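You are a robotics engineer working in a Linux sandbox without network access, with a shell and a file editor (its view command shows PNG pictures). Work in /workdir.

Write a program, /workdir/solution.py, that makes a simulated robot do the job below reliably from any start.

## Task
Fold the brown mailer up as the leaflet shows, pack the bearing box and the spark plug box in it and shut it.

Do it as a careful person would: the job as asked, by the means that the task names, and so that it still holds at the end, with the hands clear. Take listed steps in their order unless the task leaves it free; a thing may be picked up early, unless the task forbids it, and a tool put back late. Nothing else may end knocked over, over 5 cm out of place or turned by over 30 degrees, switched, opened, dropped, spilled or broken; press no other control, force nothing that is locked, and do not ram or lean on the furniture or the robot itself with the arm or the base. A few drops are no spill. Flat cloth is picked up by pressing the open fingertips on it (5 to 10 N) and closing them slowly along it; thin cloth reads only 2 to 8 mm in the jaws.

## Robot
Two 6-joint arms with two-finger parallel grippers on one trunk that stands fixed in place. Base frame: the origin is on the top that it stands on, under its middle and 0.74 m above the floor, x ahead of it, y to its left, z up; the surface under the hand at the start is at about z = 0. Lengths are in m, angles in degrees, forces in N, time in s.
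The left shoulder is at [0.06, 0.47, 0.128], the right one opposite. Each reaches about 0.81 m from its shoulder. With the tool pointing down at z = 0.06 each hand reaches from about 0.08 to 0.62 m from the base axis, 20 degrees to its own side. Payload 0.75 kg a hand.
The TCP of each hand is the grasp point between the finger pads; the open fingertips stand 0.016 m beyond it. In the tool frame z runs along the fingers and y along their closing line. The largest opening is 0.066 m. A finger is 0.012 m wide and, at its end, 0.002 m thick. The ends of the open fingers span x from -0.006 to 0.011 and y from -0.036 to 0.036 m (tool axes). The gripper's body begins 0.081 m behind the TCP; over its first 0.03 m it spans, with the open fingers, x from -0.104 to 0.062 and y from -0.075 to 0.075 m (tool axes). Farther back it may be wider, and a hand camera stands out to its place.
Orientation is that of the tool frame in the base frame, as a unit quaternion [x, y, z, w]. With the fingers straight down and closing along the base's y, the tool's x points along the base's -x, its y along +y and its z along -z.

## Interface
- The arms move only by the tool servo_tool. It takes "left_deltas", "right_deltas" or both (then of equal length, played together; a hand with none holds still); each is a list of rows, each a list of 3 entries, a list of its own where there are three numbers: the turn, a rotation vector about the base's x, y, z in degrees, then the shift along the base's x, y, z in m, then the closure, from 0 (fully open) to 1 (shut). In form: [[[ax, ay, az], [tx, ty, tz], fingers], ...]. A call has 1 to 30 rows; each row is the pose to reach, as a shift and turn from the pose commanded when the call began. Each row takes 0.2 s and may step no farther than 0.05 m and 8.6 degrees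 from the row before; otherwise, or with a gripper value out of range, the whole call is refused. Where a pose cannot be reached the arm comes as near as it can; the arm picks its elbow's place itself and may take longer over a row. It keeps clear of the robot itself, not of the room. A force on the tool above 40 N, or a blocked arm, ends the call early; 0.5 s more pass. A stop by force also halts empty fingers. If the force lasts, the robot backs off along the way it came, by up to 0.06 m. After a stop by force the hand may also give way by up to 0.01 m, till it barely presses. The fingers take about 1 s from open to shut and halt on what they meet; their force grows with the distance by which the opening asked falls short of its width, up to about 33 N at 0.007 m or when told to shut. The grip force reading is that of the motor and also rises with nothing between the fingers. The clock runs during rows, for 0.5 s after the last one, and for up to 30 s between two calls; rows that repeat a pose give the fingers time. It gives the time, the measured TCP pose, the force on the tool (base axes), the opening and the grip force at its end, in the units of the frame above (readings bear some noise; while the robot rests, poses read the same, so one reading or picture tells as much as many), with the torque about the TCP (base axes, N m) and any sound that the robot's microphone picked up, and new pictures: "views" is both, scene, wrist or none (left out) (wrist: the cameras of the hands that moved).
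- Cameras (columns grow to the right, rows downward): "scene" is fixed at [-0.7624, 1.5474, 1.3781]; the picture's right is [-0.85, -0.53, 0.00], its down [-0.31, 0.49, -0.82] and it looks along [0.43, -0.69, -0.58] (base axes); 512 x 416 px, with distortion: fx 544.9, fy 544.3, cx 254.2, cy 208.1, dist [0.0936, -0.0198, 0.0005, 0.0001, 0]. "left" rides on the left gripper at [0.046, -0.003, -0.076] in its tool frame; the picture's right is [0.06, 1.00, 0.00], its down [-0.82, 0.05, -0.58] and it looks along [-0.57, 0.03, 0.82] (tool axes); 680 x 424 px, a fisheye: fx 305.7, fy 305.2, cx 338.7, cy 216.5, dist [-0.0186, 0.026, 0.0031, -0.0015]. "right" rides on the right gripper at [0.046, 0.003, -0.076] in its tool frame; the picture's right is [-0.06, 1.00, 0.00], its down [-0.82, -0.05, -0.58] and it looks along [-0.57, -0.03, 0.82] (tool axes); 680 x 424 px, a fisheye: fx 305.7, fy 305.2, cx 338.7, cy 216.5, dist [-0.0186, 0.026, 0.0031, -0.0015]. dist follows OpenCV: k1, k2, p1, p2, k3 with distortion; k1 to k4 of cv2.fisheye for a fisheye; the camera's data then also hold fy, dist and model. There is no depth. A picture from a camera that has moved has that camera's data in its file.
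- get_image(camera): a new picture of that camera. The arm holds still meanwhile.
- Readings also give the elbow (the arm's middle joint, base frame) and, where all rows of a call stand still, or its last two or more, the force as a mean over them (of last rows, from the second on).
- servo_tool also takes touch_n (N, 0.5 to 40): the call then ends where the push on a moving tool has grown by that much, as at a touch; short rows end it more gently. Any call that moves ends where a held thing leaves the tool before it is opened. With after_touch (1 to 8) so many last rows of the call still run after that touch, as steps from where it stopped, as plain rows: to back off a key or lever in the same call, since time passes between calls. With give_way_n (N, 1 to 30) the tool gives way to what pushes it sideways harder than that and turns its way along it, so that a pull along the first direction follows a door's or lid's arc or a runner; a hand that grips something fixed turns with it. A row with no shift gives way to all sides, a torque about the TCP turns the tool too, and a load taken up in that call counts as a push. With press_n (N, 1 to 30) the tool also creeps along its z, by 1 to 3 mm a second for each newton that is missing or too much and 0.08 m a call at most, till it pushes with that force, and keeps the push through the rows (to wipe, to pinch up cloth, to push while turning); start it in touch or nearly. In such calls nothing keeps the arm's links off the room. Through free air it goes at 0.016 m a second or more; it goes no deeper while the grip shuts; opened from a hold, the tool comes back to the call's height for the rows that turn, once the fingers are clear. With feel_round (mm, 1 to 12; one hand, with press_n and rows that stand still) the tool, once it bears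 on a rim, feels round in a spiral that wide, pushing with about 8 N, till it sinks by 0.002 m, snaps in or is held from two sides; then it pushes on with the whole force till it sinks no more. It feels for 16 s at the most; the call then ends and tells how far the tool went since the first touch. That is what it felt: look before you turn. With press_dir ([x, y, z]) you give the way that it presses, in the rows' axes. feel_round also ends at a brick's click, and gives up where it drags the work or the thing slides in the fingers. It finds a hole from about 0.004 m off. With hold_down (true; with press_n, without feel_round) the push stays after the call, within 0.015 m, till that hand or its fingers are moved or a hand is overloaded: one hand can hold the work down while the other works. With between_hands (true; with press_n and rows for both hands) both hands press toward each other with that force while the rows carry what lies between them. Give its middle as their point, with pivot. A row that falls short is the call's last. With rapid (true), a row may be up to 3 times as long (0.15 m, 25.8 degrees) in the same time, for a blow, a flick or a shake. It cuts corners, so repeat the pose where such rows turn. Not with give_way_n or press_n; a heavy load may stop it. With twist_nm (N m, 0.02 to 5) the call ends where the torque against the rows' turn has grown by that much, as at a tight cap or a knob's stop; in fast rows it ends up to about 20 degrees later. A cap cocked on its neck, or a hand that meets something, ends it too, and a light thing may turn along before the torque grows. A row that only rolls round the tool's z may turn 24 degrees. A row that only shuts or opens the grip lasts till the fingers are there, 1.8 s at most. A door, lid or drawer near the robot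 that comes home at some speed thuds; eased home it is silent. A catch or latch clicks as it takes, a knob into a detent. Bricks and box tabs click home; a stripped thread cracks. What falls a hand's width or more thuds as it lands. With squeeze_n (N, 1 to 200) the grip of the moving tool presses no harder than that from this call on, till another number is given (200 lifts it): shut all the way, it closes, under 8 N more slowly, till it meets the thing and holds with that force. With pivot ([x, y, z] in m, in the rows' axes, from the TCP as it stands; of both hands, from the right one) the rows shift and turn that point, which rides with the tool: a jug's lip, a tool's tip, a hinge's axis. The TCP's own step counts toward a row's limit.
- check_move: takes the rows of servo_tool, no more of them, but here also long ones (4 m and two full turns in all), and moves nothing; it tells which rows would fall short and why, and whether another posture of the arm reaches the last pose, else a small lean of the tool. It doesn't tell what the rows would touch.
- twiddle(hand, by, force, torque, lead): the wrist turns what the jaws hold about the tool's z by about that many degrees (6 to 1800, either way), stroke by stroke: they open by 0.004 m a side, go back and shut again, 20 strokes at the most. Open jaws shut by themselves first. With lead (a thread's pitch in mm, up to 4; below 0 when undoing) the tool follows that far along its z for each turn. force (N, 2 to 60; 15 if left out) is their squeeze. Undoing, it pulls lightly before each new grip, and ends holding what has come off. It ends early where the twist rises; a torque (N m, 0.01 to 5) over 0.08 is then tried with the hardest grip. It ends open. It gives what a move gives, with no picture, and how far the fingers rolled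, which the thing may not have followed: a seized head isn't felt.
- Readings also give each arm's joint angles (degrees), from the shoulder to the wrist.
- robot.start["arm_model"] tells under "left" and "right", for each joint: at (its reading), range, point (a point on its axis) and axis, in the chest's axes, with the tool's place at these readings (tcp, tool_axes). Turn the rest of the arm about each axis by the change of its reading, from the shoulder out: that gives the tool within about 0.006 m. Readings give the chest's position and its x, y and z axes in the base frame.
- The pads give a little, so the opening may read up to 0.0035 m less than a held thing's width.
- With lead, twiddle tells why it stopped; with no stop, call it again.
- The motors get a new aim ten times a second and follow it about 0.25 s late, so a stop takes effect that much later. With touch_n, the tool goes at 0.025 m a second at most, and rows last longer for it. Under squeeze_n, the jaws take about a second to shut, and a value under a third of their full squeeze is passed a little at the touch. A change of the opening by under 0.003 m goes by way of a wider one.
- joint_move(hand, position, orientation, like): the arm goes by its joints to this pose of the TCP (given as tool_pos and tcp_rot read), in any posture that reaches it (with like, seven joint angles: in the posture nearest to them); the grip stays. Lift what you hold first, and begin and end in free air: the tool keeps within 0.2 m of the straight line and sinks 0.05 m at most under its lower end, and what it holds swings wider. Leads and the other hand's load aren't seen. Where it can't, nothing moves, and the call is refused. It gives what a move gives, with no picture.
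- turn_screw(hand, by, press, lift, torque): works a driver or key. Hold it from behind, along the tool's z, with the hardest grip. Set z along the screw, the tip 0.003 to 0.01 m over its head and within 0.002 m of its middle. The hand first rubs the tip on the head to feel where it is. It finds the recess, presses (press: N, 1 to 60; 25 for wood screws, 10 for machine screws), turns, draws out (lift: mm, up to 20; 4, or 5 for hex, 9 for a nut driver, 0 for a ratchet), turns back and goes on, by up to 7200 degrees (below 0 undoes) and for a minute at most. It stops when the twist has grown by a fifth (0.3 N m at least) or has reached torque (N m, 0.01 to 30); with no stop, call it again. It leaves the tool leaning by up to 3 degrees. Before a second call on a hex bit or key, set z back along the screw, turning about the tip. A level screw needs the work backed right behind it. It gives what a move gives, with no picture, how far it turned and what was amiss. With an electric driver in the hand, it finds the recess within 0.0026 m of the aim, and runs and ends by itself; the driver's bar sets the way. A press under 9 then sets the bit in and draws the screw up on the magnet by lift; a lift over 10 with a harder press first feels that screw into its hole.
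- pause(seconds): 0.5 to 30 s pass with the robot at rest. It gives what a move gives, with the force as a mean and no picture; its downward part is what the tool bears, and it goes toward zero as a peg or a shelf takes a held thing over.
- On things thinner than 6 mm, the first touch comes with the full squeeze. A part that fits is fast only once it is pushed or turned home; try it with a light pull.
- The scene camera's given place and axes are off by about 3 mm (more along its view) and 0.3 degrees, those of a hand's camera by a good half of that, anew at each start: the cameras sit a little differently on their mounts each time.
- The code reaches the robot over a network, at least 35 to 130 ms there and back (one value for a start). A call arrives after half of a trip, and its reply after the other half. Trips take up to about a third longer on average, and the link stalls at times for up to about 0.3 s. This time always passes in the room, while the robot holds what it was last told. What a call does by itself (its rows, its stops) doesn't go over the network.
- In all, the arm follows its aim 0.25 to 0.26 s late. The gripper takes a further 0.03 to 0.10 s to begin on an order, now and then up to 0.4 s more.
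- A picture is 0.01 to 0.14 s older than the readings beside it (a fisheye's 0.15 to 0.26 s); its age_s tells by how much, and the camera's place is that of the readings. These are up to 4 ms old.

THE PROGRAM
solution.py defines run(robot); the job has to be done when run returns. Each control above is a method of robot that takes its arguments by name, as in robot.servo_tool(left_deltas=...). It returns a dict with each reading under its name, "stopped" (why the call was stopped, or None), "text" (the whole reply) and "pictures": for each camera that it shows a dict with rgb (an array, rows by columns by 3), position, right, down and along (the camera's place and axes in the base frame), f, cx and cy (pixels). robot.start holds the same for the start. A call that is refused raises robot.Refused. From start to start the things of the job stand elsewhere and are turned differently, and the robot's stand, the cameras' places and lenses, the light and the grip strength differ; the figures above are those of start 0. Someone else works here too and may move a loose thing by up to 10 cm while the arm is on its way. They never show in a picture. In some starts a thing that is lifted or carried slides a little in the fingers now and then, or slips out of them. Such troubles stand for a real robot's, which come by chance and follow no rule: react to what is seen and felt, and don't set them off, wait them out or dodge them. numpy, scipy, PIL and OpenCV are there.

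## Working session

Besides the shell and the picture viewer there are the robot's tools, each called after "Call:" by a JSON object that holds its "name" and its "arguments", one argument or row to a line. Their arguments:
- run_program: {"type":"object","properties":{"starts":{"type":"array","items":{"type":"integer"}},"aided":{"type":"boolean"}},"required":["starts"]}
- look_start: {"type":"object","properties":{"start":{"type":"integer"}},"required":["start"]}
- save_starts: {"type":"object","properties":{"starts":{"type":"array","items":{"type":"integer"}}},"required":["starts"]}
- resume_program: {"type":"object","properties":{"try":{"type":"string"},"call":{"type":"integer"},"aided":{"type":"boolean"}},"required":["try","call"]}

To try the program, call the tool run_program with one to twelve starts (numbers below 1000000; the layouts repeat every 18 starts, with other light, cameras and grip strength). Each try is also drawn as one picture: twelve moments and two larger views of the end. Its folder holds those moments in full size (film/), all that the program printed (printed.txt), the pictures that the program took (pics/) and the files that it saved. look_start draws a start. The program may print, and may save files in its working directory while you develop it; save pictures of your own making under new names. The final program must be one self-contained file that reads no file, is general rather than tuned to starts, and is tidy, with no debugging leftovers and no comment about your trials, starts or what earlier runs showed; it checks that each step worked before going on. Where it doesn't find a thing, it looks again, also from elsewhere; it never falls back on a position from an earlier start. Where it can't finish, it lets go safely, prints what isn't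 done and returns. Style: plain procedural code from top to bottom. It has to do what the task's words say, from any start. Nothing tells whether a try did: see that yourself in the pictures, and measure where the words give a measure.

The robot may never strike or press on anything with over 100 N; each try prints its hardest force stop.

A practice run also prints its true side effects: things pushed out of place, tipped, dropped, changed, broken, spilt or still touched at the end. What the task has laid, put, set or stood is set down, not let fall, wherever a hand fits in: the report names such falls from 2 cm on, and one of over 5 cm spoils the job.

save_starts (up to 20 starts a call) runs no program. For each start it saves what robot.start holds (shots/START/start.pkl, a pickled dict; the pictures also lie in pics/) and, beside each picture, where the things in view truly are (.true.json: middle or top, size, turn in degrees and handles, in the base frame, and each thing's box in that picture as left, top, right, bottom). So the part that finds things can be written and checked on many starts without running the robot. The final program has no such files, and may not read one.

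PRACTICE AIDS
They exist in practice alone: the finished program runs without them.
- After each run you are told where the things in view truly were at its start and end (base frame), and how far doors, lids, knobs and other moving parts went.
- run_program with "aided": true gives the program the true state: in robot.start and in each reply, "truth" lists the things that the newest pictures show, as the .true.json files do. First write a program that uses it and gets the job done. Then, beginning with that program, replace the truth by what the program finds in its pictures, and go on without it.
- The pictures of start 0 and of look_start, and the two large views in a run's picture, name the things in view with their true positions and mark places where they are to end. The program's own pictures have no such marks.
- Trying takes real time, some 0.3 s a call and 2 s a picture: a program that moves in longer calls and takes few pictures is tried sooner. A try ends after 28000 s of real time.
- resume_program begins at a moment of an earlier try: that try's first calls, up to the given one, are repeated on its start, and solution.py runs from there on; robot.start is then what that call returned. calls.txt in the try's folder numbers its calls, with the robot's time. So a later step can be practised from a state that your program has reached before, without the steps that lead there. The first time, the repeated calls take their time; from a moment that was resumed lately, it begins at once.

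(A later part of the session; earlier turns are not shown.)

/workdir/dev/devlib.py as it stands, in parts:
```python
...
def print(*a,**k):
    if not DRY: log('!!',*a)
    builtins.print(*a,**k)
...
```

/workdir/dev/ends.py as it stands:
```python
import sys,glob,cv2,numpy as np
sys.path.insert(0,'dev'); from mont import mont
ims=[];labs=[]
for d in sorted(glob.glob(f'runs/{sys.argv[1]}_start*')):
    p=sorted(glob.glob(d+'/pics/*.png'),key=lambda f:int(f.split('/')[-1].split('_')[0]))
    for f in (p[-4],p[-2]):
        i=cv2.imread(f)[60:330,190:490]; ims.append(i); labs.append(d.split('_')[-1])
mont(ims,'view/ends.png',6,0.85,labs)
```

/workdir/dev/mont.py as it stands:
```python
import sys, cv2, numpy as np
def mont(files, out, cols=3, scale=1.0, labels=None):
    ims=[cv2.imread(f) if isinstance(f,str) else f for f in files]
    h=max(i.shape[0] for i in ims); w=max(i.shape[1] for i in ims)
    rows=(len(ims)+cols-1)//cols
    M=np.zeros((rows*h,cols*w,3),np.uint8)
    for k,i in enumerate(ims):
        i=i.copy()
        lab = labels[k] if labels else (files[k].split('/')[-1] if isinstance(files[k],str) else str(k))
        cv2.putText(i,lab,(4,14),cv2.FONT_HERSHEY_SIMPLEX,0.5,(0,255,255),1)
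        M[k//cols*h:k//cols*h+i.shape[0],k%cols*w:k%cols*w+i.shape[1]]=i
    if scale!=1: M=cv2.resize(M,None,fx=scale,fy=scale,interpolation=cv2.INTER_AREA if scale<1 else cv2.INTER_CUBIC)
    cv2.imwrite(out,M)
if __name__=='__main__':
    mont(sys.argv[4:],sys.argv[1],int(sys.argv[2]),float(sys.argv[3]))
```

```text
truly, at the start (base frame, m): brown mailer middle [0.15, -0.007, 0.002], turned -106.0 degrees; bearing box middle [0.041, -0.313, 0.009], turned -63.0 degrees; brown mailer inside top [0.154, -0.008, 0.003], turned -106.0 degrees; spark plug box middle [0.116, 0.295, 0.011], turned 37.0 degrees; brown mailer left back ear middle [0.264, 0.08, 0.002], turned to 0.0 degrees (shut 90.0, open 0.0); brown mailer left lid wing middle [0.346, 0.047, 0.002], turned to 0.0 degrees (shut 90.0, open 0.0); brown mailer right lid wing middle [0.29, -0.155, 0.002], turned to 0.0 degrees (shut 90.0, open 0.0); brown mailer tuck flap middle [0.398, -0.076, 0.002], turned to -0.0 degrees (shut 90.0, open 0.0); brown mailer left wall top middle [0.193, 0.147, 0.002], turned to 0.0 degrees (shut 90.0, open 0.0); brown mailer left inner wall middle [0.202, 0.18, 0.002], turned to 0.0 degrees (shut 90.0, open 0.0); brown mailer left outer wall middle [0.183, 0.113, 0.002], turned to -0.0 degrees (shut 90.0, open 0.0); brown mailer lid middle [0.318, -0.054, 0.002], turned to -0.0 degrees (shut 90.0, open 0.0); brown mailer right back ear middle [0.202, -0.141, 0.002], turned to 0.0 degrees (shut 90.0, open 0.0); brown mailer back wall middle [0.235, -0.031, 0.002], turned to -0.0 degrees (shut 90.0, open 0.0); mailer leaflet middle [0.555, 0.0, 0.133], turned -84.0 degrees; brown mailer left front ear middle [0.097, 0.127, 0.002], turned to -0.0 degrees (shut 90.0, open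 0.0)
truly, at the end (base frame, m): brown mailer left wall top middle [0.249, 0.1, 0.065], turned to 82.7 degrees (shut 90.0, open 0.0); brown mailer right wall top middle [0.255, -0.08, 0.065], turned to 79.8 degrees (shut 90.0, open 0.0); brown mailer left outer wall middle [0.249, 0.104, 0.033], turned to 89.6 degrees (shut 90.0, open 0.0); brown mailer left lid wing middle [0.251, 0.091, 0.039], turned to 94.0 degrees (shut 90.0, open 0.0); brown mailer left inner wall middle [0.249, 0.097, 0.034], turned to 96.6 degrees (shut 90.0, open 0.0); brown mailer right outer wall middle [0.255, -0.083, 0.033], turned to 89.6 degrees (shut 90.0, open 0.0); brown mailer right lid wing middle [0.257, -0.071, 0.039], turned to 92.6 degrees (shut 90.0, open 0.0); brown mailer right inner wall middle [0.255, -0.076, 0.035], turned to 99.5 degrees (shut 90.0, open 0.0); brown mailer lid middle [0.254, 0.01, 0.062], turned to 92.3 degrees (shut 90.0, open 0.0); brown mailer front wall middle [0.195, 0.008, 0.033], turned to 89.1 degrees (shut 90.0, open 0.0); brown mailer tuck flap middle [0.199, 0.008, 0.032], turned to 87.2 degrees (shut 90.0, open 0.0); brown mailer back wall middle [0.308, 0.012, 0.033], turned to 90.1 degrees (shut 90.0, open 0.0); mailer leaflet middle [0.555, 0.0, 0.133], turned -84.0 degrees
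truly, parts that move: brown mailer left back ear turns from 90 (shut) to 0 (open) degrees: 0 at the start, -22 to 150.7 on the way, 89.5 at the end; brown mailer left lid wing turns from 90 (shut) to 0 (open) degrees: 0 at the start, -0.1 to 159.6 on the way, 94 at the end; brown mailer right lid wing turns from 90 (shut) to 0 (open) degrees: 0 at the start, 0 to 159.7 on the way, 92.6 at the end; brown mailer tuck flap turns from 90 (shut) to 0 (open) degrees: -0 at the start, -2.4 to 113.7 on the way, 87.2 at the end; brown mailer left wall top turns from 90 (shut) to 0 (open) degrees: 0 at the start, -0.4 to 96.3 on the way, 82.7 at the end; brown mailer left inner wall turns from 90 (shut) to 0 (open) degrees: 0 at the start, 0 to 100.1 on the way, 96.6 at the end; brown mailer left outer wall turns from 90 (shut) to 0 (open) degrees: -0 at the start, -0.1 to 90.5 on the way, 89.6 at the end; brown mailer lid turns from 90 (shut) to 0 (open) degrees: -0 at the start, -13.2 to 92.4 on the way, 92.3 at the end
The mailer is folded, packed and shut.

start 5022: the program ran to its end; ended at 1439 s after 554 calls; force stops 1, the hardest at 40 N; side effects: none; picture: runs/095_start5022/film.png
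truly, at the start (base frame, m): brown mailer middle [0.187, 0.042, 0.002], turned -97.0 degrees; bearing box middle [0.244, -0.221, 0.009], turned 7.0 degrees; brown mailer inside top [0.191, 0.041, 0.003], turned -97.0 degrees; spark plug box middle [0.025, 0.25, 0.011], turned 33.0 degrees; brown mailer right lid wing middle [0.348, -0.084, 0.002], turned to 0.0 degrees (shut 90.0, open 0.0); brown mailer right back ear middle [0.259, -0.083, 0.002], turned to 0.0 degrees (shut 90.0, open 0.0); brown mailer lid middle [0.361, 0.021, 0.002], turned to -0.0 degrees (shut 90.0, open 0.0); brown mailer back wall middle [0.275, 0.031, 0.002], turned to -0.0 degrees (shut 90.0, open 0.0); brown mailer tuck flap middle [0.443, 0.011, 0.002], turned to -0.0 degrees (shut 90.0, open 0.0); mailer leaflet middle [0.574, -0.048, 0.133], turned -93.0 degrees; brown mailer right outer wall middle [0.172, -0.082, 0.002], turned to -0.0 degrees (shut 90.0, open 0.0); brown mailer right wall top middle [0.168, -0.117, 0.002], turned to 0.0 degrees (shut 90.0, open 0.0); brown mailer right inner wall middle [0.164, -0.151, 0.002], turned to 0.0 degrees (shut 90.0, open 0.0); brown mailer left back ear middle [0.287, 0.145, 0.002], turned to 0.0 degrees (shut 90.0, open 0.0); brown mailer left inner wall middle [0.211, 0.234, 0.002], turned to 0.0 degrees (shut 90.0, open 0.0); brown mailer left wall top middle [0.207, 0.2, 0.002], turned to 0.0 degrees (shut 90.0, open 0.0)
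truly, at the end (base frame, m): brown mailer left wall top middle [0.241, 0.099, 0.065], turned to 83.5 degrees (shut 90.0, open 0.0); brown mailer right wall top middle [0.23, -0.081, 0.065], turned to 83.1 degrees (shut 90.0, open 0.0); brown mailer left outer wall middle [0.241, 0.103, 0.033], turned to 89.6 degrees (shut 90.0, open 0.0); brown mailer left lid wing middle [0.242, 0.089, 0.039], turned to 94.1 degrees (shut 90.0, open 0.0); brown mailer left inner wall middle [0.241, 0.096, 0.034], turned to 95.8 degrees (shut 90.0, open 0.0); brown mailer right outer wall middle [0.23, -0.084, 0.033], turned to 89.6 degrees (shut 90.0, open 0.0); brown mailer right lid wing middle [0.232, -0.071, 0.039], turned to 94.8 degrees (shut 90.0, open 0.0); brown mailer right inner wall middle [0.23, -0.077, 0.034], turned to 96.2 degrees (shut 90.0, open 0.0); brown mailer lid middle [0.236, 0.009, 0.062], turned to 91.5 degrees (shut 90.0, open 0.0); brown mailer front wall middle [0.179, 0.013, 0.033], turned to 89.1 degrees (shut 90.0, open 0.0); brown mailer tuck flap middle [0.182, 0.013, 0.032], turned to 88.1 degrees (shut 90.0, open 0.0); brown mailer back wall middle [0.292, 0.006, 0.033], turned to 90.8 degrees (shut 90.0, open 0.0); mailer leaflet middle [0.574, -0.048, 0.133], turned -93.0 degrees
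truly, parts that move: brown mailer right lid wing turns from 90 (shut) to 0 (open) degrees: 0 at the start, 0 to 162.6 on the way, 94.8 at the end; brown mailer right back ear turns from 90 (shut) to 0 (open) degrees: 0 at the start, -20.6 to 151.5 on the way, 89.5 at the end; brown mailer lid turns from 90 (shut) to 0 (open) degrees: -0 at the start, -12.7 to 92.5 on the way, 91.5 at the end; brown mailer back wall turns from 90 (shut) to 0 (open) degrees: -0 at the start, -0 to 145.2 on the way, 90.8 at the end; brown mailer tuck flap turns from 90 (shut) to 0 (open) degrees: -0 at the start, -1.4 to 124.3 on the way, 88.1 at the end; brown mailer right outer wall turns from 90 (shut) to 0 (open) degrees: -0 at the start, -0.1 to 90.5 on the way, 89.6 at the end; brown mailer right wall top turns from 90 (shut) to 0 (open) degrees: 0 at the start, -0.4 to 98.3 on the way, 83.1 at the end; brown mailer right inner wall turns from 90 (shut) to 0 (open) degrees: 0 at the start, 0 to 109.9 on the way, 96.2 at the end
shut the lid: stopped in row 13 (left hand): the force on the tool passed its limit at 40 N (the readings are from after the stop); the commanded pose is now the measured one
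The mailer is folded, packed and shut.

start 6011: the program ran to its end; ended at 1377 s after 535 calls; force stops 0; side effects: none; picture: runs/095_start6011/film.png
truly, at the start (base frame, m): brown mailer middle [0.15, -0.007, 0.002], turned -106.0 degrees; bearing box middle [0.041, -0.313, 0.009], turned -63.0 degrees; brown mailer inside top [0.154, -0.008, 0.003], turned -106.0 degrees; spark plug box middle [0.116, 0.295, 0.011], turned 37.0 degrees; brown mailer right lid wing middle [0.29, -0.155, 0.002], turned to 0.0 degrees (shut 90.0, open 0.0); brown mailer lid middle [0.318, -0.054, 0.002], turned to -0.0 degrees (shut 90.0, open 0.0); brown mailer right back ear middle [0.203, -0.141, 0.002], turned to 0.0 degrees (shut 90.0, open 0.0); brown mailer back wall middle [0.235, -0.031, 0.002], turned to -0.0 degrees (shut 90.0, open 0.0); brown mailer tuck flap middle [0.398, -0.076, 0.002], turned to -0.0 degrees (shut 90.0, open 0.0); brown mailer right outer wall middle [0.116, -0.128, 0.002], turned to -0.0 degrees (shut 90.0, open 0.0); brown mailer right wall top middle [0.107, -0.161, 0.002], turned to 0.0 degrees (shut 90.0, open 0.0); brown mailer left lid wing middle [0.346, 0.048, 0.002], turned to 0.0 degrees (shut 90.0, open 0.0); brown mailer left back ear middle [0.264, 0.081, 0.002], turned to 0.0 degrees (shut 90.0, open 0.0); brown mailer right inner wall middle [0.098, -0.194, 0.002], turned to 0.0 degrees (shut 90.0, open 0.0); brown mailer left inner wall middle [0.202, 0.18, 0.002], turned to 0.0 degrees (shut 90.0, open 0.0); brown mailer left wall top middle [0.193, 0.147, 0.002], turned to 0.0 degrees (shut 90.0, open 0.0)
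truly, at the end (base frame, m): brown mailer left wall top middle [0.243, 0.1, 0.065], turned to 79.4 degrees (shut 90.0, open 0.0); brown mailer right wall top middle [0.248, -0.08, 0.065], turned to 77.8 degrees (shut 90.0, open 0.0); brown mailer left outer wall middle [0.243, 0.103, 0.033], turned to 89.6 degrees (shut 90.0, open 0.0); brown mailer left lid wing middle [0.245, 0.09, 0.039], turned to 93.8 degrees (shut 90.0, open 0.0); brown mailer left inner wall middle [0.243, 0.096, 0.035], turned to 99.8 degrees (shut 90.0, open 0.0); brown mailer right outer wall middle [0.248, -0.084, 0.033], turned to 89.7 degrees (shut 90.0, open 0.0); brown mailer right inner wall middle [0.248, -0.077, 0.035], turned to 101.4 degrees (shut 90.0, open 0.0); brown mailer right lid wing middle [0.25, -0.07, 0.039], turned to 94.4 degrees (shut 90.0, open 0.0); brown mailer lid middle [0.247, 0.01, 0.062], turned to 92.2 degrees (shut 90.0, open 0.0); brown mailer front wall middle [0.189, 0.008, 0.033], turned to 89.1 degrees (shut 90.0, open 0.0); brown mailer tuck flap middle [0.192, 0.008, 0.032], turned to 87.3 degrees (shut 90.0, open 0.0); brown mailer back wall middle [0.302, 0.011, 0.033], turned to 90.2 degrees (shut 90.0, open 0.0); mailer leaflet middle [0.555, 0.0, 0.133], turned -84.0 degrees
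truly, parts that move: brown mailer right lid wing turns from 90 (shut) to 0 (open) degrees: 0 at the start, -0.1 to 160.5 on the way, 94.4 at the end; brown mailer lid turns from 90 (shut) to 0 (open) degrees: -0 at the start, -12.6 to 92.3 on the way, 92.2 at the end; brown mailer right back ear turns from 90 (shut) to 0 (open) degrees: 0 at the start, -23.6 to 138.1 on the way, 89.5 at the end; brown mailer back wall turns from 90 (shut) to 0 (open) degrees: -0 at the start, -0 to 146.3 on the way, 90.2 at the end; brown mailer tuck flap turns from 90 (shut) to 0 (open) degrees: -0 at the start, -2.6 to 116.2 on the way, 87.3 at the end; brown mailer right outer wall turns from 90 (shut) to 0 (open) degrees: -0 at the start, -0.2 to 90.4 on the way, 89.7 at the end; brown mailer right wall top turns from 90 (shut) to 0 (open) degrees: 0 at the start, -0.4 to 87.7 on the way, 77.8 at the end; brown mailer left lid wing turns from 90 (shut) to 0 (open) degrees: 0 at the start, 0 to 160.5 on the way, 93.8 at the end
The mailer is folded, packed and shut.

start 7002: the program ran to its end; ended at 1460 s after 552 calls; force stops 0; side effects: none; picture: runs/095_start7002/film.png
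truly, at the start (base frame, m): brown mailer middle [0.187, 0.042, 0.002], turned -97.0 degrees; bearing box middle [0.244, -0.221, 0.009], turned 7.0 degrees; brown mailer inside top [0.191, 0.041, 0.003], turned -97.0 degrees; spark plug box middle [0.025, 0.25, 0.011], turned 33.0 degrees; brown mailer right lid wing middle [0.348, -0.084, 0.002], turned to 0.0 degrees (shut 90.0, open 0.0); brown mailer lid middle [0.361, 0.02, 0.002], turned to -0.0 degrees (shut 90.0, open 0.0); brown mailer right back ear middle [0.259, -0.083, 0.002], turned to 0.0 degrees (shut 90.0, open 0.0); brown mailer back wall middle [0.275, 0.031, 0.002], turned to -0.0 degrees (shut 90.0, open 0.0); brown mailer tuck flap middle [0.443, 0.01, 0.002], turned to -0.0 degrees (shut 90.0, open 0.0); mailer leaflet middle [0.574, -0.048, 0.133], turned -93.0 degrees; brown mailer left lid wing middle [0.374, 0.125, 0.002], turned to 0.0 degrees (shut 90.0, open 0.0); brown mailer right outer wall middle [0.172, -0.083, 0.002], turned to -0.0 degrees (shut 90.0, open 0.0); brown mailer right wall top middle [0.168, -0.117, 0.002], turned to 0.0 degrees (shut 90.0, open 0.0); brown mailer left back ear middle [0.287, 0.145, 0.002], turned to 0.0 degrees (shut 90.0, open 0.0); brown mailer right inner wall middle [0.164, -0.151, 0.002], turned to 0.0 degrees (shut 90.0, open 0.0); brown mailer left inner wall middle [0.211, 0.234, 0.002], turned to 0.0 degrees (shut 90.0, open 0.0)
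truly, at the end (base frame, m): brown mailer left wall top middle [0.247, 0.096, 0.065], turned to 81.4 degrees (shut 90.0, open 0.0); brown mailer right wall top middle [0.25, -0.084, 0.065], turned to 74.6 degrees (shut 90.0, open 0.0); brown mailer left outer wall middle [0.246, 0.099, 0.033], turned to 89.6 degrees (shut 90.0, open 0.0); brown mailer left lid wing middle [0.248, 0.086, 0.039], turned to 93.7 degrees (shut 90.0, open 0.0); brown mailer left inner wall middle [0.247, 0.092, 0.035], turned to 97.9 degrees (shut 90.0, open 0.0); brown mailer right outer wall middle [0.25, -0.088, 0.033], turned to 89.8 degrees (shut 90.0, open 0.0); brown mailer right inner wall middle [0.25, -0.081, 0.035], turned to 104.5 degrees (shut 90.0, open 0.0); brown mailer right lid wing middle [0.252, -0.074, 0.039], turned to 94.7 degrees (shut 90.0, open 0.0); brown mailer lid middle [0.249, 0.006, 0.062], turned to 91.8 degrees (shut 90.0, open 0.0); brown mailer front wall middle [0.191, 0.005, 0.033], turned to 89.0 degrees (shut 90.0, open 0.0); brown mailer tuck flap middle [0.195, 0.005, 0.032], turned to 87.7 degrees (shut 90.0, open 0.0); brown mailer back wall middle [0.305, 0.007, 0.033], turned to 90.5 degrees (shut 90.0, open 0.0); mailer leaflet middle [0.574, -0.048, 0.133], turned -93.0 degrees
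truly, parts that move: brown mailer right lid wing turns from 90 (shut) to 0 (open) degrees: 0 at the start, 0 to 160.9 on the way, 94.7 at the end; brown mailer lid turns from 90 (shut) to 0 (open) degrees: -0 at the start, -12.5 to 92 on the way, 91.8 at the end; brown mailer right back ear turns from 90 (shut) to 0 (open) degrees: 0 at the start, -24.9 to 148.8 on the way, 89.5 at the end; brown mailer back wall turns from 90 (shut) to 0 (open) degrees: -0 at the start, -0 to 146.8 on the way, 90.5 at the end; brown mailer tuck flap turns from 90 (shut) to 0 (open) degrees: -0 at the start, -0.8 to 128 on the way, 87.7 at the end; brown mailer left lid wing turns from 90 (shut) to 0 (open) degrees: 0 at the start, -0.5 to 160.9 on the way, 93.7 at the end; brown mailer right outer wall turns from 90 (shut) to 0 (open) degrees: -0 at the start, -0.1 to 90.4 on the way, 89.8 at the end; brown mailer right wall top turns from 90 (shut) to 0 (open) degrees: 0 at the start, -0.4 to 83.2 on the way, 74.6 at the end
pack the bearing box: the bearing box is not between the fingers
The mailer is folded, packed and shut.

start 8029: the program ran to its end; ended at 1397 s after 530 calls; force stops 0; side effects: none; picture: runs/095_start8029/film.png
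truly, at the start (base frame, m): brown mailer middle [0.131, -0.087, 0.002], turned -85.0 degrees; bearing box middle [0.259, -0.439, 0.009], turned -12.0 degrees; brown mailer inside top [0.135, -0.087, 0.003], turned -85.0 degrees; spark plug box middle [0.105, 0.268, 0.011], turned -83.0 degrees; brown mailer right inner wall middle [0.147, -0.281, 0.002], turned to 0.0 degrees (shut 90.0, open 0.0); brown mailer right back ear middle [0.227, -0.195, 0.002], turned to 0.0 degrees (shut 90.0, open 0.0); brown mailer right wall top middle [0.144, -0.246, 0.002], turned to 0.0 degrees (shut 90.0, open 0.0); brown mailer right lid wing middle [0.314, -0.178, 0.002], turned to 0.0 degrees (shut 90.0, open 0.0); brown mailer right outer wall middle [0.141, -0.212, 0.002], turned to -0.0 degrees (shut 90.0, open 0.0); workshop manual middle [0.555, -0.43, 0.009], turned -84.0 degrees; brown mailer right front ear middle [0.054, -0.209, 0.002], turned to -0.0 degrees (shut 90.0, open 0.0); brown mailer back wall middle [0.219, -0.08, 0.002], turned to -0.0 degrees (shut 90.0, open 0.0); brown mailer lid middle [0.305, -0.073, 0.002], turned to -0.0 degrees (shut 90.0, open 0.0); brown mailer tuck flap middle [0.388, -0.066, 0.002], turned to -0.0 degrees (shut 90.0, open 0.0)
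truly, at the end (base frame, m): brown mailer left wall top middle [0.25, 0.104, 0.065], turned to 81.7 degrees (shut 90.0, open 0.0); brown mailer right wall top middle [0.247, -0.076, 0.065], turned to 81.1 degrees (shut 90.0, open 0.0); brown mailer left outer wall middle [0.251, 0.107, 0.033], turned to 89.6 degrees (shut 90.0, open 0.0); brown mailer left lid wing middle [0.252, 0.093, 0.039], turned to 95.7 degrees (shut 90.0, open 0.0); brown mailer left inner wall middle [0.25, 0.1, 0.035], turned to 97.6 degrees (shut 90.0, open 0.0); brown mailer right outer wall middle [0.247, -0.08, 0.033], turned to 89.6 degrees (shut 90.0, open 0.0); brown mailer right inner wall middle [0.247, -0.073, 0.035], turned to 98.2 degrees (shut 90.0, open 0.0); brown mailer right lid wing middle [0.249, -0.066, 0.039], turned to 95.8 degrees (shut 90.0, open 0.0); brown mailer lid middle [0.25, 0.014, 0.062], turned to 91.7 degrees (shut 90.0, open 0.0); brown mailer front wall middle [0.192, 0.015, 0.033], turned to 89.0 degrees (shut 90.0, open 0.0); brown mailer tuck flap middle [0.195, 0.015, 0.032], turned to 87.8 degrees (shut 90.0, open 0.0); brown mailer back wall middle [0.305, 0.013, 0.033], turned to 90.6 degrees (shut 90.0, open 0.0); mailer leaflet middle [0.542, -0.013, 0.133], turned -92.0 degrees
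truly, parts that move: brown mailer right inner wall turns from 90 (shut) to 0 (open) degrees: 0 at the start, 0 to 109.3 on the way, 98.2 at the end; brown mailer right back ear turns from 90 (shut) to 0 (open) degrees: 0 at the start, -23.5 to 149.5 on the way, 89.5 at the end; brown mailer right wall top turns from 90 (shut) to 0 (open) degrees: 0 at the start, -0.4 to 98.2 on the way, 81.1 at the end; brown mailer right lid wing turns from 90 (shut) to 0 (open) degrees: 0 at the start, 0 to 164.8 on the way, 95.8 at the end; brown mailer right outer wall turns from 90 (shut) to 0 (open) degrees: -0 at the start, -0.1 to 90.4 on the way, 89.6 at the end; brown mailer right front ear turns from 90 (shut) to 0 (open) degrees: -0 at the start, -27.9 to 149.9 on the way, 89.5 at the end; brown mailer back wall turns from 90 (shut) to 0 (open) degrees: -0 at the start, -0 to 146.3 on the way, 90.6 at the end; brown mailer lid turns from 90 (shut) to 0 (open) degrees: -0 at the start, -13.4 to 92.6 on the way, 91.7 at the end
The mailer is folded, packed and shut.

start 9038: the program ran to its end; ended at 1479 s after 564 calls; force stops 0; side effects: none; picture: runs/095_start9038/film.png
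truly, at the start (base frame, m): brown mailer middle [0.179, 0.071, 0.002], turned 113.0 degrees; bearing box middle [0.228, 0.32, 0.009], turned -46.0 degrees; brown mailer inside top [0.175, 0.07, 0.003], turned 113.0 degrees; spark plug box middle [0.179, -0.283, 0.011], turned 137.0 degrees; brown mailer left front ear middle [0.304, -0.001, 0.002], turned to -0.0 degrees (shut 90.0, open 0.0); brown mailer left wall top middle [0.242, -0.076, 0.002], turned to 0.0 degrees (shut 90.0, open 0.0); brown mailer left outer wall middle [0.228, -0.044, 0.002], turned to -0.0 degrees (shut 90.0, open 0.0); brown mailer left inner wall middle [0.255, -0.107, 0.002], turned to 0.0 degrees (shut 90.0, open 0.0); brown mailer front wall middle [0.26, 0.106, 0.002], turned to 0.0 degrees (shut 90.0, open 0.0); brown mailer right front ear middle [0.214, 0.211, 0.002], turned to -0.0 degrees (shut 90.0, open 0.0); brown mailer left back ear middle [0.144, -0.068, 0.002], turned to 0.0 degrees (shut 90.0, open 0.0); brown mailer right outer wall middle [0.13, 0.186, 0.002], turned to -0.0 degrees (shut 90.0, open 0.0); brown mailer right wall top middle [0.117, 0.219, 0.002], turned to 0.0 degrees (shut 90.0, open 0.0); brown mailer back wall middle [0.098, 0.037, 0.002], turned to -0.0 degrees (shut 90.0, open 0.0); brown mailer right inner wall middle [0.103, 0.25, 0.002], turned to 0.0 degrees (shut 90.0, open 0.0); brown mailer left lid wing middle [0.059, -0.094, 0.002], turned to 0.0 degrees (shut 90.0, open 0.0)
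truly, at the end (base frame, m): brown mailer left wall top middle [0.26, 0.095, 0.065], turned to 82.8 degrees (shut 90.0, open 0.0); brown mailer right wall top middle [0.258, -0.086, 0.065], turned to 80.8 degrees (shut 90.0, open 0.0); brown mailer left outer wall middle [0.26, 0.098, 0.033], turned to 89.6 degrees (shut 90.0, open 0.0); brown mailer left lid wing middle [0.261, 0.085, 0.039], turned to 94.0 degrees (shut 90.0, open 0.0); brown mailer left inner wall middle [0.26, 0.091, 0.034], turned to 96.5 degrees (shut 90.0, open 0.0); brown mailer right outer wall middle [0.258, -0.089, 0.033], turned to 89.6 degrees (shut 90.0, open 0.0); brown mailer right lid wing middle [0.259, -0.077, 0.039], turned to 91.5 degrees (shut 90.0, open 0.0); brown mailer right inner wall middle [0.258, -0.082, 0.035], turned to 98.5 degrees (shut 90.0, open 0.0); brown mailer lid middle [0.259, 0.005, 0.062], turned to 91.3 degrees (shut 90.0, open 0.0); brown mailer front wall middle [0.202, 0.005, 0.033], turned to 89.1 degrees (shut 90.0, open 0.0); brown mailer tuck flap middle [0.205, 0.005, 0.032], turned to 88.2 degrees (shut 90.0, open 0.0); brown mailer back wall middle [0.315, 0.004, 0.033], turned to 91.0 degrees (shut 90.0, open 0.0)
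truly, parts that move: brown mailer left front ear turns from 90 (shut) to 0 (open) degrees: -0 at the start, -26.3 to 151.7 on the way, 89.5 at the end; brown mailer left wall top turns from 90 (shut) to 0 (open) degrees: 0 at the start, -0.6 to 97.9 on the way, 82.8 at the end; brown mailer left outer wall turns from 90 (shut) to 0 (open) degrees: -0 at the start, -0.7 to 90.4 on the way, 89.6 at the end; brown mailer left inner wall turns from 90 (shut) to 0 (open) degrees: 0 at the start, 0 to 99.4 on the way, 96.5 at the end; brown mailer front wall turns from 90 (shut) to 0 (open) degrees: 0 at the start, 0 to 145.9 on the way, 89.1 at the end; brown mailer right front ear turns from 90 (shut) to 0 (open) degrees: -0 at the start, -26.3 to 150.6 on the way, 89.5 at the end; brown mailer left back ear turns from 90 (shut) to 0 (open) degrees: 0 at the start, -22.7 to 151.7 on the way, 89.5 at the end; brown mailer right outer wall turns from 90 (shut) to 0 (open) degrees: -0 at the start, -0.1 to 90.4 on the way, 89.6 at the end
The mailer is folded, packed and shut.

start 10047: the program ran to its end; ended at 1405 s after 539 calls; force stops 0; side effects: none; picture: runs/095_start10047/film.png
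truly, at the start (base frame, m): brown mailer middle [0.171, 0.003, 0.002], turned -102.0 degrees; bearing box middle [0.237, -0.275, 0.009], turned -1.0 degrees; brown mailer inside top [0.175, 0.003, 0.003], turned -102.0 degrees; spark plug box middle [0.206, 0.303, 0.011], turned 139.0 degrees; brown mailer right lid wing middle [0.32, -0.136, 0.002], turned to 0.0 degrees (shut 90.0, open 0.0); brown mailer left back ear middle [0.28, 0.098, 0.002], turned to 0.0 degrees (shut 90.0, open 0.0); brown mailer left lid wing middle [0.364, 0.069, 0.002], turned to 0.0 degrees (shut 90.0, open 0.0); brown mailer lid middle [0.342, -0.033, 0.002], turned to -0.0 degrees (shut 90.0, open 0.0); brown mailer right back ear middle [0.232, -0.127, 0.002], turned to 0.0 degrees (shut 90.0, open 0.0); brown mailer tuck flap middle [0.423, -0.051, 0.002], turned to -0.0 degrees (shut 90.0, open 0.0); brown mailer back wall middle [0.257, -0.015, 0.002], turned to -0.0 degrees (shut 90.0, open 0.0); brown mailer left wall top middle [0.205, 0.16, 0.002], turned to 0.0 degrees (shut 90.0, open 0.0); brown mailer left outer wall middle [0.197, 0.126, 0.002], turned to -0.0 degrees (shut 90.0, open 0.0); brown mailer left inner wall middle [0.212, 0.193, 0.002], turned to 0.0 degrees (shut 90.0, open 0.0); mailer leaflet middle [0.55, -0.058, 0.133], turned -97.0 degrees; brown mailer right outer wall middle [0.145, -0.119, 0.002], turned to -0.0 degrees (shut 90.0, open 0.0)
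truly, at the end (base frame, m): brown mailer right wall top middle [0.253, -0.086, 0.065], turned to 81.8 degrees (shut 90.0, open 0.0); brown mailer left wall top middle [0.255, 0.095, 0.065], turned to 80.9 degrees (shut 90.0, open 0.0); brown mailer right outer wall middle [0.253, -0.089, 0.033], turned to 89.6 degrees (shut 90.0, open 0.0); brown mailer right lid wing middle [0.254, -0.076, 0.039], turned to 93.6 degrees (shut 90.0, open 0.0); brown mailer right inner wall middle [0.253, -0.082, 0.035], turned to 97.5 degrees (shut 90.0, open 0.0); brown mailer left outer wall middle [0.255, 0.098, 0.033], turned to 89.6 degrees (shut 90.0, open 0.0); brown mailer left lid wing middle [0.256, 0.086, 0.039], turned to 92.0 degrees (shut 90.0, open 0.0); brown mailer left inner wall middle [0.255, 0.091, 0.035], turned to 98.4 degrees (shut 90.0, open 0.0); brown mailer lid middle [0.254, 0.004, 0.062], turned to 91.1 degrees (shut 90.0, open 0.0); brown mailer front wall middle [0.197, 0.005, 0.033], turned to 89.1 degrees (shut 90.0, open 0.0); brown mailer tuck flap middle [0.2, 0.005, 0.032], turned to 88.5 degrees (shut 90.0, open 0.0); brown mailer back wall middle [0.31, 0.004, 0.033], turned to 91.2 degrees (shut 90.0, open 0.0); mailer leaflet middle [0.55, -0.058, 0.133], turned -97.0 degrees
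truly, parts that move: brown mailer right lid wing turns from 90 (shut) to 0 (open) degrees: 0 at the start, -0.1 to 161.4 on the way, 93.6 at the end; brown mailer left back ear turns from 90 (shut) to 0 (open) degrees: 0 at the start, -19.5 to 151.3 on the way, 89.5 at the end; brown mailer left lid wing turns from 90 (shut) to 0 (open) degrees: 0 at the start, 0 to 162.6 on the way, 92 at the end; brown mailer lid turns from 90 (shut) to 0 (open) degrees: -0 at the start, -12.7 to 91.2 on the way, 91.1 at the end; brown mailer right back ear turns from 90 (shut) to 0 (open) degrees: 0 at the start, -19.5 to 151.6 on the way, 89.5 at the end; brown mailer tuck flap turns from 90 (shut) to 0 (open) degrees: -0 at the start, -1.8 to 124.7 on the way, 88.5 at the end; brown mailer back wall turns from 90 (shut) to 0 (open) degrees: -0 at the start, -0 to 144.8 on the way, 91.2 at the end; brown mailer left wall top turns from 90 (shut) to 0 (open) degrees: 0 at the start, -0.5 to 97.4 on the way, 80.9 at the end
The mailer is folded, packed and shut.

start 11056: the program ran to its end; ended at 1424 s after 535 calls; force stops 0; side effects: none; picture: runs/095_start11056/film.png
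truly, at the start (base frame, m): brown mailer middle [0.175, 0.114, 0.002], turned 61.0 degrees; bearing box middle [0.279, 0.446, 0.009], turned -125.0 degrees; brown mailer inside top [0.172, 0.116, 0.003], turned 61.0 degrees; spark plug box middle [0.076, -0.227, 0.011], turned 62.0 degrees; brown mailer right inner wall middle [0.27, 0.283, 0.002], turned to 0.0 degrees (shut 90.0, open 0.0); brown mailer right wall top middle [0.254, 0.253, 0.002], turned to 0.0 degrees (shut 90.0, open 0.0); brown mailer right outer wall middle [0.236, 0.223, 0.002], turned to -0.0 degrees (shut 90.0, open 0.0); brown mailer right back ear middle [0.156, 0.257, 0.002], turned to 0.0 degrees (shut 90.0, open 0.0); brown mailer right front ear middle [0.307, 0.172, 0.002], turned to -0.0 degrees (shut 90.0, open 0.0); brown mailer right lid wing middle [0.075, 0.292, 0.002], turned to 0.0 degrees (shut 90.0, open 0.0)
truly, at the end (base frame, m): brown mailer right wall top middle [0.252, -0.091, 0.065], turned to 84.2 degrees (shut 90.0, open 0.0); brown mailer left wall top middle [0.252, 0.09, 0.065], turned to 81.0 degrees (shut 90.0, open 0.0); brown mailer right outer wall middle [0.252, -0.094, 0.033], turned to 89.6 degrees (shut 90.0, open 0.0); brown mailer right lid wing middle [0.254, -0.08, 0.039], turned to 94.5 degrees (shut 90.0, open 0.0); brown mailer right inner wall middle [0.252, -0.087, 0.034], turned to 95.2 degrees (shut 90.0, open 0.0); brown mailer left outer wall middle [0.252, 0.093, 0.033], turned to 89.6 degrees (shut 90.0, open 0.0); brown mailer left lid wing middle [0.254, 0.08, 0.039], turned to 94.4 degrees (shut 90.0, open 0.0); brown mailer left inner wall middle [0.252, 0.086, 0.035], turned to 98.3 degrees (shut 90.0, open 0.0); brown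 mailer lid middle [0.253, 0.0, 0.062], turned to 92.0 degrees (shut 90.0, open 0.0); brown mailer front wall middle [0.195, 0.0, 0.033], turned to 89.1 degrees (shut 90.0, open 0.0); brown mailer tuck flap middle [0.199, 0.0, 0.032], turned to 87.5 degrees (shut 90.0, open 0.0); brown mailer back wall middle [0.308, 0.0, 0.033], turned to 90.3 degrees (shut 90.0, open 0.0)
truly, parts that move: brown mailer right inner wall turns from 90 (shut) to 0 (open) degrees: 0 at the start, 0 to 101.4 on the way, 95.2 at the end; brown mailer right wall top turns from 90 (shut) to 0 (open) degrees: 0 at the start, -0.4 to 98.1 on the way, 84.2 at the end; brown mailer right outer wall turns from 90 (shut) to 0 (open) degrees: -0 at the start, -0.1 to 90.4 on the way, 89.6 at the end; brown mailer right back ear turns from 90 (shut) to 0 (open) degrees: 0 at the start, -24.6 to 151.2 on the way, 89.5 at the end; brown mailer right front ear turns from 90 (shut) to 0 (open) degrees: -0 at the start, -26.7 to 153.1 on the way, 89.5 at the end; brown mailer right lid wing turns from 90 (shut) to 0 (open) degrees: 0 at the start, 0 to 160.8 on the way, 94.5 at the end; brown mailer back wall turns from 90 (shut) to 0 (open) degrees: -0 at the start, -0 to 146.7 on the way, 90.3 at the end; brown mailer lid turns from 90 (shut) to 0 (open) degrees: -0 at the start, -12.1 to 92.1 on the way, 92 at the end
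The mailer is folded, packed and shut.

start 12065: the program ran to its end; ended at 1525 s after 575 calls; force stops 0; side effects: none; picture: runs/095_start12065/film.png
truly, at the start (base frame, m): brown mailer middle [0.139, -0.062, 0.002], turned 87.0 degrees; bearing box middle [-0.002, 0.259, 0.009], turned -25.0 degrees; brown mailer inside top [0.135, -0.062, 0.003], turned 87.0 degrees; spark plug box middle [0.313, -0.267, 0.011], turned -79.0 degrees; brown mailer right front ear middle [0.232, 0.048, 0.002], turned to -0.0 degrees (shut 90.0, open 0.0); brown mailer front wall middle [0.227, -0.067, 0.002], turned to 0.0 degrees (shut 90.0, open 0.0); brown mailer right outer wall middle [0.146, 0.063, 0.002], turned to -0.0 degrees (shut 90.0, open 0.0); brown mailer right wall top middle [0.148, 0.098, 0.002], turned to 0.0 degrees (shut 90.0, open 0.0); brown mailer right inner wall middle [0.149, 0.132, 0.002], turned to 0.0 degrees (shut 90.0, open 0.0); brown mailer left front ear middle [0.219, -0.182, 0.002], turned to -0.0 degrees (shut 90.0, open 0.0); brown mailer left outer wall middle [0.132, -0.187, 0.002], turned to -0.0 degrees (shut 90.0, open 0.0); brown mailer left wall top middle [0.13, -0.222, 0.002], turned to 0.0 degrees (shut 90.0, open 0.0); brown mailer left inner wall middle [0.129, -0.256, 0.002], turned to 0.0 degrees (shut 90.0, open 0.0); brown mailer right back ear middle [0.059, 0.057, 0.002], turned to 0.0 degrees (shut 90.0, open 0.0); brown mailer back wall middle [0.051, -0.057, 0.002], turned to -0.0 degrees (shut 90.0, open 0.0); brown mailer left back ear middle [0.046, -0.172, 0.002], turned to 0.0 degrees (shut 90.0, open 0.0)
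truly, at the end (base frame, m): brown mailer left wall top middle [0.255, 0.098, 0.065], turned to 83.3 degrees (shut 90.0, open 0.0); brown mailer right wall top middle [0.255, -0.083, 0.065], turned to 84.2 degrees (shut 90.0, open 0.0); brown mailer left outer wall middle [0.255, 0.101, 0.033], turned to 89.6 degrees (shut 90.0, open 0.0); brown mailer left lid wing middle [0.257, 0.087, 0.039], turned to 94.5 degrees (shut 90.0, open 0.0); brown mailer left inner wall middle [0.255, 0.094, 0.034], turned to 96.0 degrees (shut 90.0, open 0.0); brown mailer right outer wall middle [0.255, -0.086, 0.033], turned to 89.6 degrees (shut 90.0, open 0.0); brown mailer right lid wing middle [0.257, -0.073, 0.039], turned to 93.3 degrees (shut 90.0, open 0.0); brown mailer right inner wall middle [0.255, -0.079, 0.034], turned to 95.1 degrees (shut 90.0, open 0.0); brown mailer lid middle [0.257, 0.007, 0.062], turned to 92.1 degrees (shut 90.0, open 0.0); brown mailer front wall middle [0.198, 0.007, 0.033], turned to 89.1 degrees (shut 90.0, open 0.0); brown mailer tuck flap middle [0.202, 0.007, 0.032], turned to 87.4 degrees (shut 90.0, open 0.0); brown mailer back wall middle [0.312, 0.007, 0.033], turned to 90.2 degrees (shut 90.0, open 0.0)
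truly, parts that move: brown mailer right front ear turns from 90 (shut) to 0 (open) degrees: -0 at the start, -27.3 to 150.3 on the way, 89.5 at the end; brown mailer front wall turns from 90 (shut) to 0 (open) degrees: 0 at the start, 0 to 146.2 on the way, 89.1 at the end; brown mailer right outer wall turns from 90 (shut) to 0 (open) degrees: -0 at the start, -0.1 to 90.4 on the way, 89.6 at the end; brown mailer right wall top turns from 90 (shut) to 0 (open) degrees: 0 at the start, -0.4 to 98.3 on the way, 84.2 at the end; brown mailer right inner wall turns from 90 (shut) to 0 (open) degrees: 0 at the start, 0 to 100.3 on the way, 95.1 at the end; brown mailer left front ear turns from 90 (shut) to 0 (open) degrees: -0 at the start, -27.3 to 153.1 on the way, 89.5 at the end; brown mailer left outer wall turns from 90 (shut) to 0 (open) degrees: -0 at the start, -0.3 to 90.4 on the way, 89.6 at the end; brown mailer left wall top turns from 90 (shut) to 0 (open) degrees: 0 at the start, -0.5 to 98 on the way, 83.3 at the end
move the bearing box aside: stopped in row 8 (left hand): the held thing left the tool; the commanded pose is now the measured one
The mailer is folded, packed and shut.
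```

```bash
cd /workdir && python3 dev/ends.py 095; cat > dev/gaps.py <<'E'
import sys,glob
for pat in sys.argv[1:]:
  for d in sorted(glob.glob(f'/workdir/runs/{pat}*')):
    L=[l.split() for l in open(d+'/calls.txt') if l[0].isdigit()]
    out=[];n=0
    for l in L:
        if l[3].startswith('get_image'):
            if n: out.append((int(l[0]),n))
            n=0
        else: n+=1
    big=[(c,n) for c,n in out if n>=29]
    print(d.split('/')[-1], big, '| last', out[-4:])
E
python3 dev/gaps.py 085_ 092_ 095_
```

```text
085_start72 [(298, 40), (361, 36)] | last [(457, 19), (475, 16), (493, 16), (515, 20)]
085_start73 [(305, 42), (367, 34)] | last [(465, 19), (483, 16), (502, 17), (525, 21)]
085_start74 [(334, 38), (397, 36)] | last [(499, 23), (516, 15), (536, 18), (558, 20)]
085_start75 [(298, 38), (359, 34)] | last [(459, 21), (476, 15), (494, 16), (516, 20)]
085_start76 [(324, 39), (381, 31)] | last [(480, 22), (498, 16), (516, 16), (540, 22)]
085_start77 [(366, 44), (432, 38)] | last [(530, 21), (547, 15), (563, 14), (585, 20)]
085_start78 [(314, 38), (373, 33)] | last [(482, 22), (499, 15), (517, 16), (540, 21)]
085_start79 [(310, 37), (372, 33)] | last [(483, 21), (500, 15), (518, 16), (541, 21)]
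085_start80 [(337, 40), (401, 37)] | last [(500, 18), (517, 15), (533, 14), (556, 21)]
085_start81 [(268, 37), (328, 34)] | last [(436, 19), (453, 15), (471, 16), (493, 20)]
085_start82 [(343, 41), (406, 35)] | last [(521, 18), (538, 15), (556, 16), (580, 22)]
085_start83 [(345, 45), (406, 33)] | last [(504, 18), (522, 16), (538, 14), (560, 20)]
092_start84 [(307, 42), (369, 35)] | last [(469, 22), (486, 15), (502, 14), (524, 20)]
092_start85 [(318, 40), (377, 33)] | last [(490, 19), (507, 15), (525, 16), (547, 20)]
092_start86 [(344, 38), (404, 33)] | last [(500, 18), (517, 15), (534, 15), (558, 22)]
092_start87 [(339, 40), (400, 34)] | last [(504, 19), (521, 15), (538, 15), (560, 20)]
092_start88 [(317, 41), (382, 38)] | last [(482, 20), (499, 15), (515, 14), (538, 21)]
092_start89 [(299, 42), (360, 34)] | last [(471, 20), (488, 15), (507, 17), (531, 22)]
092_start90 [(304, 39), (364, 34)] | last [(461, 19), (478, 15), (498, 18), (521, 21)]
092_start91 [(307, 47), (374, 39)] | last [(472, 17), (490, 16), (507, 15), (530, 21)]
092_start92 [(355, 38), (418, 35)] | last [(519, 22), (536, 15), (552, 14), (574, 20)]
092_start93 [(296, 37), (360, 36)] | last [(456, 18), (475, 17), (493, 16), (516, 21)]
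092_start94 [(334, 44), (395, 35)] | last [(493, 17), (510, 15), (527, 15), (549, 20)]
092_start95 [(368, 40), (427, 33)] | last [(526, 18), (544, 16), (560, 14), (582, 20)]
095_start10047 [(309, 44), (374, 38)] | last [(474, 22), (492, 16), (512, 18), (538, 24)]
095_start1014 [(331, 39), (392, 35)] | last [(503, 21), (520, 15), (537, 15), (559, 20)]
095_start11056 [(321, 40), (380, 33)] | last [(478, 21), (495, 15), (511, 14), (534, 21)]
095_start12065 [(363, 37), (422, 33)] | last [(516, 18), (533, 15), (551, 16), (574, 21)]
095_start2031 [(331, 40), (393, 35)] | last [(513, 16), (531, 16), (558, 25), (580, 20)]
095_start3040 [(315, 42), (375, 34)] | last [(472, 19), (489, 15), (507, 16), (529, 20)]
095_start4013 [(297, 40), (359, 35)] | last [(463, 17), (480, 15), (497, 15), (521, 22)]
095_start5022 [(307, 43), (367, 33)] | last [(486, 16), (504, 16), (532, 26), (553, 19)]
095_start6011 [(303, 46), (367, 38)] | last [(473, 20), (492, 17), (510, 16), (534, 22)]
095_start7002 [(315, 44), (380, 37)] | last [(493, 20), (511, 16), (529, 16), (551, 20)]
095_start8029 [(301, 41), (366, 40)] | last [(467, 21), (486, 17), (505, 17), (529, 22)]
095_start9038 [(347, 43), (409, 36)] | last [(505, 17), (523, 16), (541, 16), (563, 20)]
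```

View /workdir/view/ends.png

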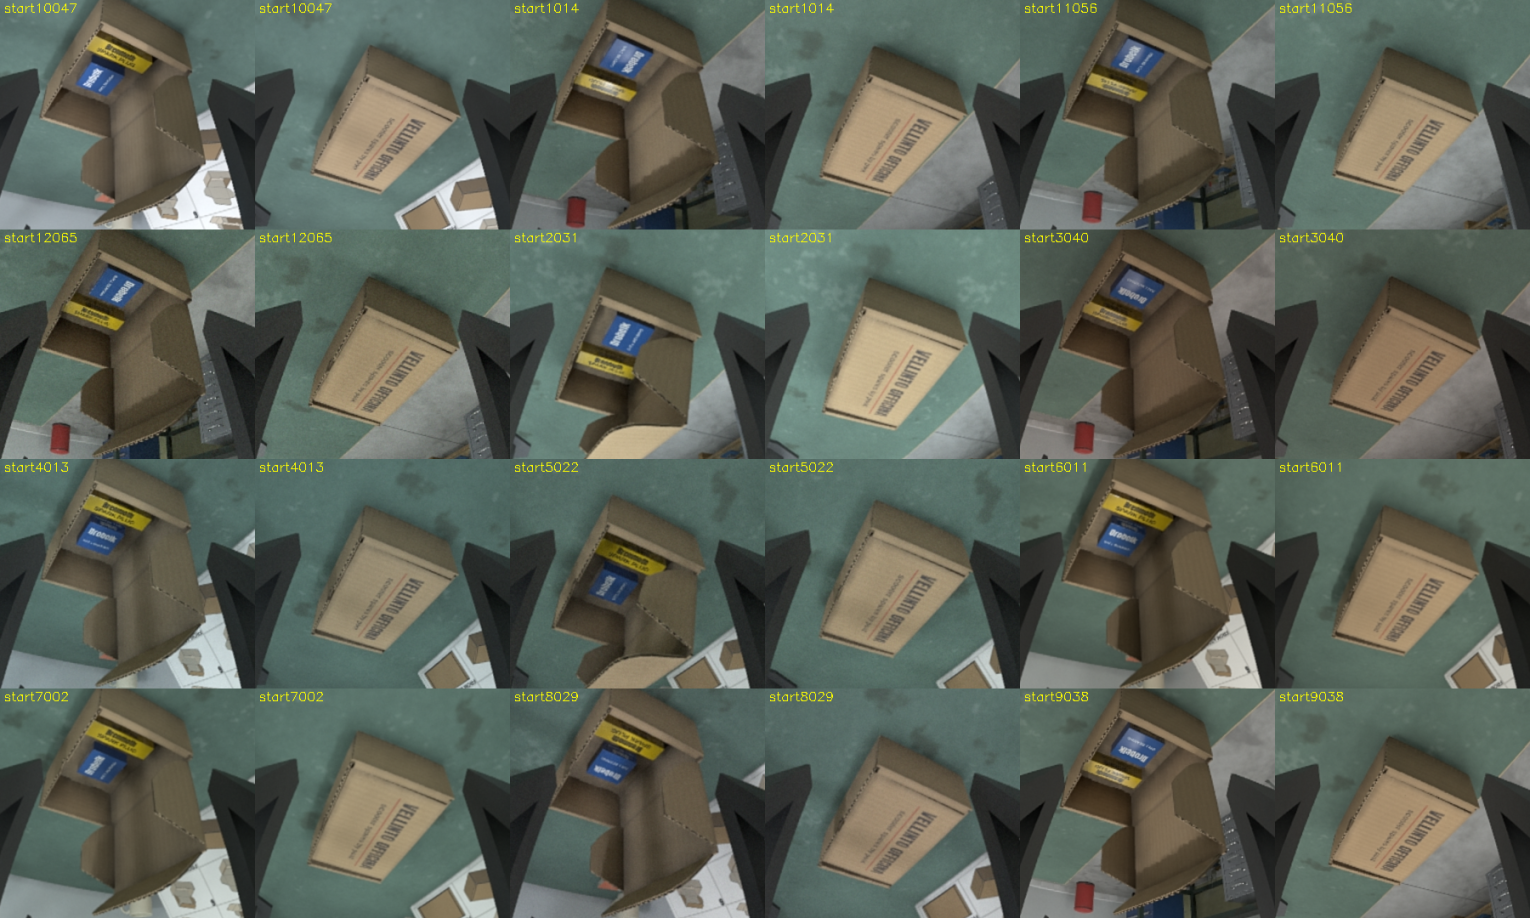

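```bash
cd /workdir && for x in "2031 531" "5022 504" "3040 507" "4013 497"; do set -- $x; awk -v a=$2 '$1>=a && $1<=a+28 {printf "%s:%.1f%s ", $1,$2-p,($4=="servo_tool"?"":substr($4,1,1)); } {p=$2} END{print "\n"}' runs/095_start$1/calls.txt; done; ls runs/095_start2031/pics | tail -12 | tr '\n' ' '; python3 dev/mont.py view/m.png 2 1.0 $(ls runs/095_start2031/pics/*.png | tail -6 | head -4) $(ls runs/095_start5022/pics/*.png | tail -6 | head -4)
```

```text
531:0.1g 532:0.1g 533:5.0 534:2.2 535:1.2 536:3.0 537:5.0 538:1.6 539:1.2 540:1.2 541:4.2 542:2.1 543:2.8 544:0.8 545:2.9 546:2.0 547:2.0 548:2.0 549:3.2 550:3.0 551:1.5 552:2.0 553:3.0 554:1.4 555:1.8 556:3.1 557:3.8 558:0.1g 559:0.1g 

504:0.1g 505:0.1g 506:4.6 507:2.2 508:1.2 509:1.2 510:3.0 511:5.0 512:1.6 513:1.2 514:1.3 515:4.2 516:2.0 517:2.7 518:1.1 519:3.0 520:1.7 521:2.0 522:2.0 523:3.2 524:2.2 525:1.4 526:1.8 527:3.0 528:1.4 529:1.9 530:3.0 531:3.8 532:0.1g 

507:0.1g 508:0.2g 509:4.9 510:2.3 511:3.0 512:5.3 513:1.6 514:1.3 515:1.2 516:4.2 517:2.0 518:2.3 519:2.0 520:2.0 521:2.0 522:4.2 523:3.6p 524:1.8 525:2.6 526:2.6 527:2.0 528:3.9 529:0.1g 530:0.1g 

497:0.1g 498:0.2g 499:5.1 500:2.2 501:1.2 502:1.3 503:3.0 504:5.1 505:1.6 506:1.3 507:1.2 508:4.3 509:2.0 510:2.3 511:2.0 512:2.1 513:2.0 514:3.7 515:3.6p 516:2.0 517:2.6 518:2.7 519:2.0 520:4.1 521:0.1g 522:0.2g 

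592_left.json 592_left.png 593_right.json 593_right.png 620_left.json 620_left.png 621_right.json 621_right.png 643_left.json 643_left.png 644_right.json 644_right.png 
```

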